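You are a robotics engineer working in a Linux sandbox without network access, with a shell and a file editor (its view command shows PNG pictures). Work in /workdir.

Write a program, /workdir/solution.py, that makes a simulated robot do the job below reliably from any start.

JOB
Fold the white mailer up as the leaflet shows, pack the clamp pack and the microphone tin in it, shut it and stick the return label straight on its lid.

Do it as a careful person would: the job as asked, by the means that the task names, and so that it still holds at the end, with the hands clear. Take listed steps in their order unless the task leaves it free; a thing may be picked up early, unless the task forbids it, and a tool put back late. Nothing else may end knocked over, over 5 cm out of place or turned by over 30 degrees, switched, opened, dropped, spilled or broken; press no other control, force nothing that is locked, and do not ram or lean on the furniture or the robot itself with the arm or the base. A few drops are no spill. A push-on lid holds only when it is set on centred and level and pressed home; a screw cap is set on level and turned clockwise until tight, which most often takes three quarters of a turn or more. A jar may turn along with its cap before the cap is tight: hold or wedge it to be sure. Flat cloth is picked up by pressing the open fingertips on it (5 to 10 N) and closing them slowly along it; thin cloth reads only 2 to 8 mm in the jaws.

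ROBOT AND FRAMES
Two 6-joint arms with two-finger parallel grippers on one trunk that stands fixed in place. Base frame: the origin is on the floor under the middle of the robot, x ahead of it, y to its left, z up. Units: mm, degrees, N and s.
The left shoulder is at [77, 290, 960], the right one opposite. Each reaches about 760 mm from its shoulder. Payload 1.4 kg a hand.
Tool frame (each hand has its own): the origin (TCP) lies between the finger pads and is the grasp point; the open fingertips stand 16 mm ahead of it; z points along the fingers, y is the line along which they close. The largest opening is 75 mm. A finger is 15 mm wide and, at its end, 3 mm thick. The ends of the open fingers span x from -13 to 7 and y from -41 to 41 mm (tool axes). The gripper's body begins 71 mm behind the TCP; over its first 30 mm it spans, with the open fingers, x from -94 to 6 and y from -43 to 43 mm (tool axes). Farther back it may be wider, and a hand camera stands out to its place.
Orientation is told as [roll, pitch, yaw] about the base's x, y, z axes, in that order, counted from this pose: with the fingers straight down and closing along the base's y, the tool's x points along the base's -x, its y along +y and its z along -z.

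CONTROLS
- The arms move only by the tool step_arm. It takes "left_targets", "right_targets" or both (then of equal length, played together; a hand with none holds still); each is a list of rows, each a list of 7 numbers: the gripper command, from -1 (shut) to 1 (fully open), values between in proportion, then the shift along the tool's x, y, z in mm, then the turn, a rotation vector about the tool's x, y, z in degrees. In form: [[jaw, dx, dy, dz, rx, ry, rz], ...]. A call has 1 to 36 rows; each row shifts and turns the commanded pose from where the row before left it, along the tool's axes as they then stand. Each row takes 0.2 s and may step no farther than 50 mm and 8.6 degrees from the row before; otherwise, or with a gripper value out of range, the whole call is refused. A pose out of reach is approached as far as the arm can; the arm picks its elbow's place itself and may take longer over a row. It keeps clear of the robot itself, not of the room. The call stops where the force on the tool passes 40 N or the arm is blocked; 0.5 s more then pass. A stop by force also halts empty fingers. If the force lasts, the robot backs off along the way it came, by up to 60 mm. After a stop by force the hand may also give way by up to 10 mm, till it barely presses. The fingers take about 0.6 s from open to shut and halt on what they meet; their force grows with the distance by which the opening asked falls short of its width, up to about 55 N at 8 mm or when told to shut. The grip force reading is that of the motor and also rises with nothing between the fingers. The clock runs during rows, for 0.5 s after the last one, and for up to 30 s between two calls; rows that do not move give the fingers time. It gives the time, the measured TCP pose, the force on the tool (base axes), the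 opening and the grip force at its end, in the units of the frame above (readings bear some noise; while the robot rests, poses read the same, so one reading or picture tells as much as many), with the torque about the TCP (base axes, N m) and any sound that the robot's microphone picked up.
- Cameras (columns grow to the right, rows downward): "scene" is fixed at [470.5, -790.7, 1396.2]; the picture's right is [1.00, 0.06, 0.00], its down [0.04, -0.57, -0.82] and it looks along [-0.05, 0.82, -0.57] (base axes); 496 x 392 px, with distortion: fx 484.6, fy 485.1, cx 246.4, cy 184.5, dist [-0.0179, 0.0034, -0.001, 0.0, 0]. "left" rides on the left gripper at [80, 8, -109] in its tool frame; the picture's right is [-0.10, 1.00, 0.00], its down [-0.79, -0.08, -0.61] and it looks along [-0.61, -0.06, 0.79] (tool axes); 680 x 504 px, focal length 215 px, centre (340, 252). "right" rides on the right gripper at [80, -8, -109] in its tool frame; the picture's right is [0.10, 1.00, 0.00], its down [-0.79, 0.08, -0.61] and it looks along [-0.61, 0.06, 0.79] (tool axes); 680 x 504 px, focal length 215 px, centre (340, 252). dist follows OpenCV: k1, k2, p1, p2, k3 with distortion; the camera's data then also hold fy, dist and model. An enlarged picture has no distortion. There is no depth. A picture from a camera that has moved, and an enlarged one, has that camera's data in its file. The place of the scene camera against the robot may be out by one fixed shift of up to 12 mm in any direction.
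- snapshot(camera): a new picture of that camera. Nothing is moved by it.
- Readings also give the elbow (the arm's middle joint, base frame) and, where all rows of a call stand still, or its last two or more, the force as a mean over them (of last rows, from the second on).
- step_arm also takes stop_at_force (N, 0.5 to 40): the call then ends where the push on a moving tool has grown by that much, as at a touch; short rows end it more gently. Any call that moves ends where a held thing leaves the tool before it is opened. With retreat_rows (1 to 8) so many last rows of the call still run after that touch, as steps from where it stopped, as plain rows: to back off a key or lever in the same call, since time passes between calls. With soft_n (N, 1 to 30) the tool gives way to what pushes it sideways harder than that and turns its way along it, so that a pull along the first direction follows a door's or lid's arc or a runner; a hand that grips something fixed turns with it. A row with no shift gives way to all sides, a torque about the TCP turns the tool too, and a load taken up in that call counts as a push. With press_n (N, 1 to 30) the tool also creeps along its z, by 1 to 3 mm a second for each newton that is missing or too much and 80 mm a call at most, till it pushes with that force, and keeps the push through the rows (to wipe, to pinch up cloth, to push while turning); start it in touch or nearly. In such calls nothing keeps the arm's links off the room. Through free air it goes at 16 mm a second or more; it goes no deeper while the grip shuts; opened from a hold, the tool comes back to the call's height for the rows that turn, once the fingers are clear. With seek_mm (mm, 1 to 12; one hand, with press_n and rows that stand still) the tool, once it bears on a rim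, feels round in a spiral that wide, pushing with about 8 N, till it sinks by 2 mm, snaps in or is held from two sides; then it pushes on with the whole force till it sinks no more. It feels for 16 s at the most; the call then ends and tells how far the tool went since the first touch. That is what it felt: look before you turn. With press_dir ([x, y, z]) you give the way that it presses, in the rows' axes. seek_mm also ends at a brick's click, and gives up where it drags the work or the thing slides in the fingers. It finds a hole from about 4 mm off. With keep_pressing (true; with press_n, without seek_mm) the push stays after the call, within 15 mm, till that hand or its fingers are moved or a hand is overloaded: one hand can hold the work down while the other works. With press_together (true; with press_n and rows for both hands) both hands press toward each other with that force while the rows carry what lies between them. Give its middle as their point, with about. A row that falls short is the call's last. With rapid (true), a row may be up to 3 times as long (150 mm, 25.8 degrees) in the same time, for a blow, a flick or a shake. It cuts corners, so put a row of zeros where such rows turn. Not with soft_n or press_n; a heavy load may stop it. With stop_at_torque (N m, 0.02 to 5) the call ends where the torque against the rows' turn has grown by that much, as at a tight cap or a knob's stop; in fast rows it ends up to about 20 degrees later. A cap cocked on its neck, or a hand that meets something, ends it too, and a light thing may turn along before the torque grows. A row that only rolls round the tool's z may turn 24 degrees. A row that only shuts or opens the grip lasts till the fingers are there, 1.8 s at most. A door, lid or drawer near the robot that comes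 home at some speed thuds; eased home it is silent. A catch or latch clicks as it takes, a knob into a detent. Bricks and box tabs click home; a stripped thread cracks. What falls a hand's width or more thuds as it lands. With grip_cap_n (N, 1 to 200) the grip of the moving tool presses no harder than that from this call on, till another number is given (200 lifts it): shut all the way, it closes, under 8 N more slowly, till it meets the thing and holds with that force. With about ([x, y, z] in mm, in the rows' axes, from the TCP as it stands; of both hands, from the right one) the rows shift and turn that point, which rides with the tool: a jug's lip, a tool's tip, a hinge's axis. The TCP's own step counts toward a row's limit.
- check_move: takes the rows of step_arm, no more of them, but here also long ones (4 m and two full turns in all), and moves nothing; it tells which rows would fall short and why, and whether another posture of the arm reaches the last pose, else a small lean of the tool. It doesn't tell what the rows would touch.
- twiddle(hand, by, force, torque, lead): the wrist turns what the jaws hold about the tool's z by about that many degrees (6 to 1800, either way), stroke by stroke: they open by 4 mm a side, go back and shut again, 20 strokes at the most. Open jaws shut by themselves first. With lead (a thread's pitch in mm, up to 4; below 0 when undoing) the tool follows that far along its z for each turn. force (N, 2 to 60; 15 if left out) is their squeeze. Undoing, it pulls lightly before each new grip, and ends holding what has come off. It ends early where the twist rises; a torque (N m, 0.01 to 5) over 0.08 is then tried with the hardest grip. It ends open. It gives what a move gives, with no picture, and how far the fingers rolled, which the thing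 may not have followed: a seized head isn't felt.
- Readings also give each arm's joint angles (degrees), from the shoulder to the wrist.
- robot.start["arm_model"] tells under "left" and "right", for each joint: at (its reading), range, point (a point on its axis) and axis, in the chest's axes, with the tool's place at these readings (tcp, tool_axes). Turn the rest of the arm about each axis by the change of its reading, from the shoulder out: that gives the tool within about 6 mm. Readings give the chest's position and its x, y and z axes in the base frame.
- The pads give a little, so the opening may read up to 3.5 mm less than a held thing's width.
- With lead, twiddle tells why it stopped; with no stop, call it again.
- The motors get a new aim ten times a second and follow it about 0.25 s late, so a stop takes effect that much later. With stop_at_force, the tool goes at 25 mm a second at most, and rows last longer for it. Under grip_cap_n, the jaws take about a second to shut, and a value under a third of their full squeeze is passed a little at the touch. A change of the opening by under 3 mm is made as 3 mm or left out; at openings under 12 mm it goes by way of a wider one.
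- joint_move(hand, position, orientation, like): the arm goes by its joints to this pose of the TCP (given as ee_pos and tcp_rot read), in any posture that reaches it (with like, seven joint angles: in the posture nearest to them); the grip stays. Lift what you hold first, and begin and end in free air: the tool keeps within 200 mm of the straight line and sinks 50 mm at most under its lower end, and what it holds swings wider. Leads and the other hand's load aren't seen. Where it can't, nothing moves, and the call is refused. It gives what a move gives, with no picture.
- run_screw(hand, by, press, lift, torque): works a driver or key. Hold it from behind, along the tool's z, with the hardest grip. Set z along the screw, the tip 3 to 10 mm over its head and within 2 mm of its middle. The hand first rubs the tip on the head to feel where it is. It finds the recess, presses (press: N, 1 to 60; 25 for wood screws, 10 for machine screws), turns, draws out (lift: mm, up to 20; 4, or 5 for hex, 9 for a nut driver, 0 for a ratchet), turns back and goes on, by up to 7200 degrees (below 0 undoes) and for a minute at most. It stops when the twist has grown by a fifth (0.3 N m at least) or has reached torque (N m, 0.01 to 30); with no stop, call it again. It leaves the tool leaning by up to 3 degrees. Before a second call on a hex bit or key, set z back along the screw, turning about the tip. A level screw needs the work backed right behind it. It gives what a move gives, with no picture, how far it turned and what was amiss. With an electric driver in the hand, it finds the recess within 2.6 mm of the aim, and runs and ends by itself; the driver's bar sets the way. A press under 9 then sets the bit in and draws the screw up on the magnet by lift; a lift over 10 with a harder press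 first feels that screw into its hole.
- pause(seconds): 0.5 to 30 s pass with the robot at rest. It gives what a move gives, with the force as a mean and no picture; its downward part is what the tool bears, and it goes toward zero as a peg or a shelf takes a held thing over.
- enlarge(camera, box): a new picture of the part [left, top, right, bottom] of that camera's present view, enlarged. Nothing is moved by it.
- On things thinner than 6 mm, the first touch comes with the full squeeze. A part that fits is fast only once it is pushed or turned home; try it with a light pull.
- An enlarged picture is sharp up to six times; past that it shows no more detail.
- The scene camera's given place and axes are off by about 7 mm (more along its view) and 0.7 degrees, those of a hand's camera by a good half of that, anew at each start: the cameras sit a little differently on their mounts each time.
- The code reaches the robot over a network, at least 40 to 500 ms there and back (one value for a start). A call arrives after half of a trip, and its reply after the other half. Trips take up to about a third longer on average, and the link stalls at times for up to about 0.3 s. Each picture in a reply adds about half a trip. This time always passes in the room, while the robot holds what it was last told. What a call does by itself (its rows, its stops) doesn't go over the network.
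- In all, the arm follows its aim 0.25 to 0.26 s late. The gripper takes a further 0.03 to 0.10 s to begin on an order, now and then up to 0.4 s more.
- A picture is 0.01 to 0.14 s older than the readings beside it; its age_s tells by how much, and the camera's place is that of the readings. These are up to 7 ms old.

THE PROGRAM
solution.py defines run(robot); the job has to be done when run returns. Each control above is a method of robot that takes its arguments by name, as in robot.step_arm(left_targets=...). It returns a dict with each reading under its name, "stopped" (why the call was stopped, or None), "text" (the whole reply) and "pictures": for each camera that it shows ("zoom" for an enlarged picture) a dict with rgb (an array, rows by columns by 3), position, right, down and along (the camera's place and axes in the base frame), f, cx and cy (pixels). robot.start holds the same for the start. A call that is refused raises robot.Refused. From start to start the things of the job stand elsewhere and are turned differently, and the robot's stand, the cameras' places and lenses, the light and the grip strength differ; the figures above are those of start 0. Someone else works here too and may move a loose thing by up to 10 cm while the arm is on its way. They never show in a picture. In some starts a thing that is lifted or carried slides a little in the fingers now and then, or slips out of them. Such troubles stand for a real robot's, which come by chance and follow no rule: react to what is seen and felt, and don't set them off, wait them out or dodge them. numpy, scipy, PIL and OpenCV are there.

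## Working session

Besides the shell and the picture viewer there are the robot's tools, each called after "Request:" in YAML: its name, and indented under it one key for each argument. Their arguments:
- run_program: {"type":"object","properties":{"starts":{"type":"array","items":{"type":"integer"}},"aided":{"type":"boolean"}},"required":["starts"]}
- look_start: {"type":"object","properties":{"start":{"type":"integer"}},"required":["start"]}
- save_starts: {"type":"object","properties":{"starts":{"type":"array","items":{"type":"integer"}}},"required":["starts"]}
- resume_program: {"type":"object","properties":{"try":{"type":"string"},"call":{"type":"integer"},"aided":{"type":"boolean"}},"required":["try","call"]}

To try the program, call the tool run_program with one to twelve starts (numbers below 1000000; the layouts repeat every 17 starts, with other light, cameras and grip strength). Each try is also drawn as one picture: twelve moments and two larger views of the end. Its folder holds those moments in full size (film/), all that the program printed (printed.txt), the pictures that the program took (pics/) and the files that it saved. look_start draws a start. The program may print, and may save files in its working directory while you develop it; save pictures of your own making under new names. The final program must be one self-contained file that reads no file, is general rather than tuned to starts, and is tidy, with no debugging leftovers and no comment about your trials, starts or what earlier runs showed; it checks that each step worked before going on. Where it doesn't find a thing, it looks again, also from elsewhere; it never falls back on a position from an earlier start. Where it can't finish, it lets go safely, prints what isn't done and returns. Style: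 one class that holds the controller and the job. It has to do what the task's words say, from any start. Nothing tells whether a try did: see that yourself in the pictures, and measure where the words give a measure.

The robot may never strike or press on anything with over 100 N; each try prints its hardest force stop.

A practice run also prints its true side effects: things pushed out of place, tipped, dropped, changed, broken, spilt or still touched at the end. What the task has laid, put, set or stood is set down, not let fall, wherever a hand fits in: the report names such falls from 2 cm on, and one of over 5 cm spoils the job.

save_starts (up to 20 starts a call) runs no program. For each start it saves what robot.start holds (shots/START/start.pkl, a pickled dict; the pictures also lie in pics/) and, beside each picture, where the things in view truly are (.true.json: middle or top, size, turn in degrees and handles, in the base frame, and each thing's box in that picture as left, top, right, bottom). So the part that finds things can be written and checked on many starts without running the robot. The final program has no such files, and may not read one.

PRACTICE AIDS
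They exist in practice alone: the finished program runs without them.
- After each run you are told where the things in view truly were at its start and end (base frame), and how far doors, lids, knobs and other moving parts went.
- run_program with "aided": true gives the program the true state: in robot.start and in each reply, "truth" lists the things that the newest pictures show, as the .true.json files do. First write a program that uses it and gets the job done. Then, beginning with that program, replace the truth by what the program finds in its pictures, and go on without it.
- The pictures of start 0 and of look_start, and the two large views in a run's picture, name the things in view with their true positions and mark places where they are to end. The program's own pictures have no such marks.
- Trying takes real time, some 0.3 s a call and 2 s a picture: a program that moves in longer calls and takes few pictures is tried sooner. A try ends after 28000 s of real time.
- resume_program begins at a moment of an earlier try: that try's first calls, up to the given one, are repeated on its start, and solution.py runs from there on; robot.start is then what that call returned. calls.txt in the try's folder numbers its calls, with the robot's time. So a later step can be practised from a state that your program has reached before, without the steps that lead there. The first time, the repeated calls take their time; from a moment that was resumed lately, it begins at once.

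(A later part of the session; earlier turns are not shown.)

```bash
cd /workdir && for r in 107_start187 107_start197 107_start191; do sed -n '/> flap/,/> lid.*lid=9/p' runs/$r/lines.txt | sed -E 's/ (LFe|RFe|LBe|RBe|Lo|Ro|Lt|Rt|Li|Ri|F)=[0-9-]+//g' | cut -c1-150; echo; done
```

```text
547 > flap @394,46,2 B=89 lid=-1 Lw=92 |box -1,-1,1 y1 t0
557   see q0.26 moved 3 err 1,-0,1 lid=-1 flap=43
561 block L(64,6,20) d(-3,-2,-3) r(-0,0,-0) F(-1,1,10) w55 B=89 lid=-1 Lw=92 |box 1,-0,1 y1 t0
567   see q0.29 moved 4 err -2,2,0 
578 pinched R(5,2,132) d(13,-7,-15) r(-2,-2,-0) F(-1,0,6) w38 B=91 lid=29 flap=100 Lw=92 Rw=92 |box 3,5,1 y0 t0
579   see q0.27 moved 5 err -1,1,0 lid=29/29 flap=100/100
579 lid 20 R(2,-1,132) d(13,-7,-15) r(-2,-2,-0) F(-1,0,6) w38 B=91 lid=29 flap=100 Lw=92 Rw=92 |box -1,1,1 y0 t0
582   see q0.24 moved 7 err -2,1,1 lid=34/33 flap=80/122
582 lid 30 R(-3,-2,117) d(4,-10,-9) r(-3,-1,-1) F(4,4,2) w35 B=91 lid=33 flap=122 Lw=92 Rw=92 |box -2,1,1 y1 t0
585   see q0.27 moved 5 err 2,-2,-0 lid=37/38 flap=69/127
585 lid 40 R(-8,-3,111) d(-13,-12,-12) r(-3,2,-0) F(2,1,2) w32 B=91 lid=38 flap=127 Lw=92 Rw=92 |box 2,-2,1 y-0 t0
585 trouble in shut: the flap does not go into the mailer L(59,3,20) d(-3,-2,-4) r(-0,0,-0) F(-1,1,10) w55 R(-8,-3,111) d(-13,-12,-12) r(-3,2,-0) F(2,
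597   see q0.37 moved 5 err -1,0,1 lid=21/20 flap=74/76
597 > lid @393,42,3 B=91 lid=20 flap=76 Lw=92 Rw=92 |box -1,0,1 y1 t0
601 block L(63,6,20) d(-0,-1,-4) r(-0,-0,-0) F(-3,1,10) w55 B=91 lid=20 Lw=92 |box -1,0,1 y1 t0
606   see q0.30 moved 5 err 3,0,-1 
617 pinched R(11,1,129) d(-1,-5,-5) r(-1,-0,-0) F(2,2,1) w38 B=91 lid=27 flap=106 Lw=92 Rw=92 |box 10,1,1 y0 t0
   poor fit 0.16
619   see q0.16 moved 8 err 3,-1,-0 lid=24/27 flap=107/106
619 lid 20 R(3,-0,129) d(-1,-5,-5) r(-1,-0,-0) F(2,2,1) w38 B=91 lid=27 flap=106 Lw=92 Rw=92 |box 3,-1,1 y-0 t0
622   see q0.21 moved 4 err 6,0,0 lid=34/34 flap=107/106
622 lid 30 R(-4,1,122) d(-5,-7,-6) r(-2,0,-1) F(3,2,2) w38 B=91 lid=34 flap=106 Lw=92 Rw=92 |box 6,0,1 y0 t0
625   see q0.25 moved 10 err 4,-8,-0 lid=53/43 flap=103/106
625 lid 40 R(-17,-7,112) d(-7,-9,-9) r(-2,1,-1) F(2,2,1) w38 B=91 lid=43 flap=106 Lw=92 Rw=92 |box 4,-8,1 y-0 t0
627   see q0.31 moved 5 err 6,-2,0 lid=55/48 flap=106/108
627 lid 43 R(-19,-2,107) d(-9,-10,-10) r(-2,2,-0) F(3,2,1) w34 B=91 lid=48 flap=108 Lw=92 Rw=92 |box 6,-2,1 y0 t0
629   see q0.39 moved 11 err -1,-5,2 lid=58/54 flap=104/108
629 lid 47 R(-30,-5,101) d(-10,-10,-11) r(-2,2,-0) F(2,3,1) w31 B=91 lid=54 flap=108 Lw=92 Rw=92 |box -1,-5,1 y2 t0
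631   see q0.39 moved 6 err 4,-2,1 lid=64/60 flap=105/106
631 lid 51 R(-31,-2,95) d(-9,-9,-11) r(-2,2,-0) F(1,0,0) w30 B=91 lid=60 flap=106 Lw=92 Rw=92 |box 4,-2,1 y1 t0
633   see q0.38 moved 7 err 2,-2,1 lid=64/62 flap=106/105
633 lid 55 R(-35,-2,92) d(-9,-7,-14) r(-2,2,0) F(2,-0,1) w29 B=91 lid=62 flap=105 Lw=92 Rw=92 |box 2,-2,2 y1 t0
635   see q0.36 moved 8 err 1,-2,1 lid=68/67 flap=110/105
635 lid 59 R(-38,-2,85) d(-9,-6,-15) r(-2,2,0) F(1,0,2) w29 B=91 lid=67 flap=105 Lw=92 Rw=92 |box 1,-2,1 y1 t0
637 taken L(5,45,80) d(0,-3,-0) r(-0,0,-0) F(-2,2,4) w0 lid=68 flap=104 Lw=92 Rw=92 |box 1,-2,1 y1 t0
639 press L(1,46,58) d(-0,-4,3) r(-1,0,-0) F(0,0,6) w0 B=91 lid=91 flap=88 Lw=92 |box 1,-2,1 y1 t0
640 press L(2,46,57) d(-0,-4,4) r(-1,0,-0) F(1,-0,10) w0 B=91 lid=91 flap=88 Lw=92 |box 1,-2,1 y1 t0
641 press L(1,47,56) d(1,-5,5) r(-1,0,-0) F(2,-0,14) w0 B=91 lid=91 flap=88 Lw=92 |box 1,-2,1 y1 t0
650   see q0.33 moved 3 err -1,-0,0 lid=92/91 flap=84/88
650 > lid @399,42,4 B=91 lid=91 flap=88 Lw=92 Rw=92 |box -1,-0,1 y0 t0

609 > flap @395,46,-0 B=89 lid=-1 Lw=90 |box 1,-4,1 y0 t0
619   see q0.25 moved 3 err 3,-2,-0 lid=-1 flap=44
623 block L(61,7,20) d(-0,-2,-4) r(0,0,-0) F(-1,1,9) w56 B=90 Lw=90 |box 3,-2,1 y-0 t0
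628   see q0.34 moved 4 err -1,-2,-0 
639 pinched R(5,0,130) d(14,-1,-10) r(-0,-3,-0) F(-2,-2,4) w39 B=91 lid=29 flap=102 Lw=90 Rw=91 |box -0,0,1 y1 t0
   poor fit 0.19
641   see q0.19 moved 8 err -2,-8,0 lid=40/29 flap=100/102
641 lid 20 R(3,-8,130) d(14,-1,-10) r(-1,-3,-0) F(-2,-2,4) w39 B=91 lid=29 flap=102 Lw=90 Rw=91 |box -2,-8,1 y0 t0
644   see q0.29 moved 3 err -2,-2,0 lid=29/30 flap=122/123
644 lid 30 R(1,1,119) d(5,-5,-7) r(-1,-2,-0) F(3,1,4) w35 B=91 lid=30 flap=123 Lw=90 Rw=91 |box -2,-2,1 y0 t0
647   see q0.34 moved 2 err -0,-2,1 lid=38/37 flap=124/124
647 lid 40 R(-8,0,111) d(-7,-9,-10) r(-2,1,-0) F(2,2,2) w35 B=91 lid=37 flap=124 Lw=90 Rw=91 |box -0,-2,1 y1 t0
650   see q0.34 moved 5 err 2,-5,1 lid=49/48 flap=120/123
650 lid 50 R(-17,-3,100) d(-12,-12,-15) r(-2,2,0) F(2,1,1) w35 B=91 lid=48 flap=123 Lw=90 Rw=91 |box 2,-5,1 y1 t0
   ! 651 stopped in row 3 (right hand): the held thing left the tool; the commanded pose is now the measured one
653   see q0.35 moved 3 err 1,-2,1 lid=58/55 flap=103/120
653 lid 54 R(-22,-0,94) d(-10,-12,-16) r(-3,3,-0) F(3,3,0) w35 B=91 lid=55 flap=120 Lw=90 Rw=91 |box 1,-2,1 y1 t0
   ! 654 stopped in row 2 (right hand): the held thing left the tool; the commanded pose is now the measured one
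656   see q0.33 moved 4 err 1,-1,0 lid=62/60 flap=103/121
656 lid 57 R(-25,1,90) d(-9,-11,-19) r(-3,2,-0) F(-0,-1,4) w32 B=91 lid=60 flap=121 Lw=90 Rw=91 |box 1,-1,1 y0 t0
658   see q0.38 moved 4 err 2,-0,1 lid=70/69 flap=98/116
658 lid 60 R(-30,0,79) d(-5,-10,-15) r(-2,1,-0) F(1,1,3) w32 B=91 lid=69 flap=116 Lw=90 Rw=91 |box 2,-0,1 y1 t0
660 taken L(6,44,74) d(-1,-2,3) r(-1,1,-0) F(-1,-1,4) w0 lid=73 flap=112 Lw=90 Rw=91 |box 2,-0,1 y1 t0
662 press L(4,46,57) d(-2,-4,4) r(-2,1,-0) F(-0,0,5) w0 B=91 lid=91 flap=88 Lw=90 |box 3,-0,1 y2 t0
663 press L(3,46,56) d(-2,-4,5) r(-2,1,-0) F(-1,-1,9) w0 B=91 lid=91 flap=88 Lw=90 |box 3,-0,1 y2 t0
664 press L(3,47,55) d(-2,-5,6) r(-2,1,-0) F(1,-0,15) w0 B=91 lid=91 flap=88 Lw=90 |box 3,-0,1 y2 t0
675   see q0.33 moved 3 err 0,-1,0 lid=92/91 flap=85/88
675 > lid @397,42,1 B=91 lid=91 flap=88 Lw=90 |box 0,-1,1 y0 t0

533 > flap @389,47,0 B=89 lid=-1 Lw=91 |box -2,-2,1 y1 t0
543   see q0.23 moved 2 err -1,-2,0 lid=-1 flap=41
547 block L(63,6,17) d(-3,-2,-2) r(-0,0,-0) F(-2,0,10) w55 B=89 lid=-1 Lw=91 |box -1,-2,1 y0 t0
553   see q0.32 moved 1 err -1,-1,1 
564 pinched R(6,0,130) d(9,-2,-10) r(-1,-2,-0) F(-4,-3,2) w39 B=91 lid=29 flap=98 Lw=91 Rw=91 |box 5,1,1 y1 t0
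565   see q0.27 moved 8 err -3,1,-1 lid=29/29 flap=98/98
565 lid 20 R(-2,-1,130) d(8,-2,-10) r(-1,-2,-0) F(-4,-3,2) w39 B=91 lid=29 flap=98 Lw=91 Rw=91 |box -3,1,1 y-1 t0
568   see q0.27 moved 7 err -1,2,-0 lid=42/40 flap=107/107
568 lid 30 R(-11,0,116) d(9,-3,-4) r(-1,-3,-1) F(3,2,2) w36 B=91 lid=40 flap=107 Lw=91 Rw=91 |box -1,2,1 y-0 t0
571   see q0.28 moved 14 err -7,-6,-0 lid=46/47 flap=109/111
571 lid 40 R(-24,-6,108) d(2,-3,-3) r(-1,-1,-0) F(1,1,2) w32 B=91 lid=47 flap=111 Lw=91 Rw=91 |box -7,-6,1 y-0 t0
573   see q0.31 moved 6 err 0,-2,-1 lid=52/49 flap=119/119
573 lid 44 R(-19,-2,105) d(-4,-5,-5) r(-1,0,-0) F(2,1,1) w28 B=91 lid=49 flap=119 Lw=91 Rw=91 |box 0,-2,1 y-1 t0
575   see q0.24 moved 3 err 3,-1,-0 lid=60/53 flap=104/117
575 lid 48 R(-20,-1,100) d(-9,-6,-7) r(-1,1,-0) F(3,3,1) w28 B=91 lid=53 flap=117 Lw=91 Rw=91 |box 3,-1,1 y-0 t0
577   see q0.29 moved 3 err 1,-2,0 lid=60/57 flap=115/115
577 lid 52 R(-26,-2,96) d(-11,-6,-9) r(-2,2,0) F(3,2,1) w28 B=91 lid=57 flap=115 Lw=91 Rw=91 |box 1,-2,1 y0 t0
579   see q0.30 moved 5 err 1,-5,0 lid=62/60 flap=98/113
579 lid 56 R(-31,-4,93) d(-10,-6,-14) r(-2,2,0) F(1,-0,2) w28 B=91 lid=60 flap=113 Lw=91 Rw=91 |box 1,-5,2 y0 t0
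581   see q0.34 moved 5 err -1,-2,0 lid=68/67 flap=96/109
581 lid 60 R(-37,-2,82) d(-8,-6,-14) r(-2,2,0) F(1,-1,4) w28 B=91 lid=67 flap=109 Lw=91 Rw=91 |box -1,-2,1 y0 t0
583 taken L(6,46,77) d(-0,-4,2) r(-1,-0,-0) F(-2,1,1) w0 lid=68 flap=108 Lw=91 Rw=91 |box -1,-2,1 y0 t0
585 press L(3,46,59) d(-1,-4,2) r(-1,0,0) F(0,-0,5) w0 B=91 lid=88 flap=92 Lw=91 |box -1,-2,1 y0 t0
586 press L(1,49,55) d(0,-7,5) r(-2,-0,-0) F(1,-0,9) w0 B=91 lid=91 flap=88 Lw=91 |box -2,-0,1 y0 t0
587 press L(1,49,54) d(1,-7,7) r(-2,-1,-0) F(1,-1,12) w0 B=91 lid=91 flap=88 Lw=91 |box -2,-0,1 y0 t0
596   see q0.36 moved 1 err -1,-2,0 lid=92/91 flap=95/88
596 > lid @390,48,1 B=91 lid=91 flap=88 Lw=91 Rw=91 |box -1,-2,1 y0 t0
```

```bash
cd /workdir; ls; ls dev tmp | head -150; wc -l dev/core.py dev/see.py dev/fit.py dev/things.py dev/fold.py dev/job.py dev/devtools.py
```

```text
bench
dev
dev083
dev084
dev093
dev097
dry.py
ed.py
hist.py
hs.py
jd.py
lg.py
ll.sh
mk.py
out.sh
pics
runs
shots
show.py
solution.py
start0
sumr.py
tmp
tr.py
dev:
all.py
base.py
common.py
core.py
devtools.py
e1.py
e10.py
e11.py
e12.py
e13.py
e14.py
e15.py
e16.py
e17.py
e18.py
e19.py
e2.py
e20.py
e21.py
e22.py
e23.py
e24.py
e25.py
e26.py
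e27.py
e28.py
e29.py
e3.py
e30.py
e31.py
e32.py
e33.py
e34.py
e35.py
e36.py
e37.py
e38.py
e39.py
e4.py
e40.py
e41.py
e42.py
e43.py
e44.py
e44d.py
e45d.py
e46d.py
e47.py
e48.py
e49.py
e5.py
e50.py
e51.py
e52.py
e53.py
e54.py
e6.py
e7.py
e8.py
e9.py
fit.py
flat.py
fold.py
fold_076.py
fold_078.py
fold_firm.py
fold_q.py
fold_q5.py
fold_w.py
job.py
kin.py
old080
plan.py
see.py
things.py

tmp:
D.pkl
a.jpg
a.png
arms.py
b.jpg
b.png
bench.py
bench1.txt
blank.png
cal.py
cal0.pkl
cal11.pkl
d.py
d1.txt
d2.txt
drift.py
fit_101.py
fold_keep.py
hold0.pkl
jf.py
jf2.py
labst.py
lay.py
load.py
m0.jpg
m1.jpg
m2.jpg
map1.py
map2.py
off.py
ov.py
p1.py
p10.py
p11.py
p12.py
p2.py
p3.py
p4.py
p5.py
p6.py
p7.py
p8.py
p9.py
peeks.py
rolls.py
room.py
rooms.pkl
t.py
t1.py
t10.py
t2.py
t3.py
t4.py
t5.py
t6.py
t7.py
t8.py
t9.py
tgt.py
th.py
vm.py
vt.py
   493 dev/core.py
    82 dev/see.py
   210 dev/fit.py
    72 dev/things.py
   491 dev/fold.py
   438 dev/job.py
   100 dev/devtools.py
  1886 total
```

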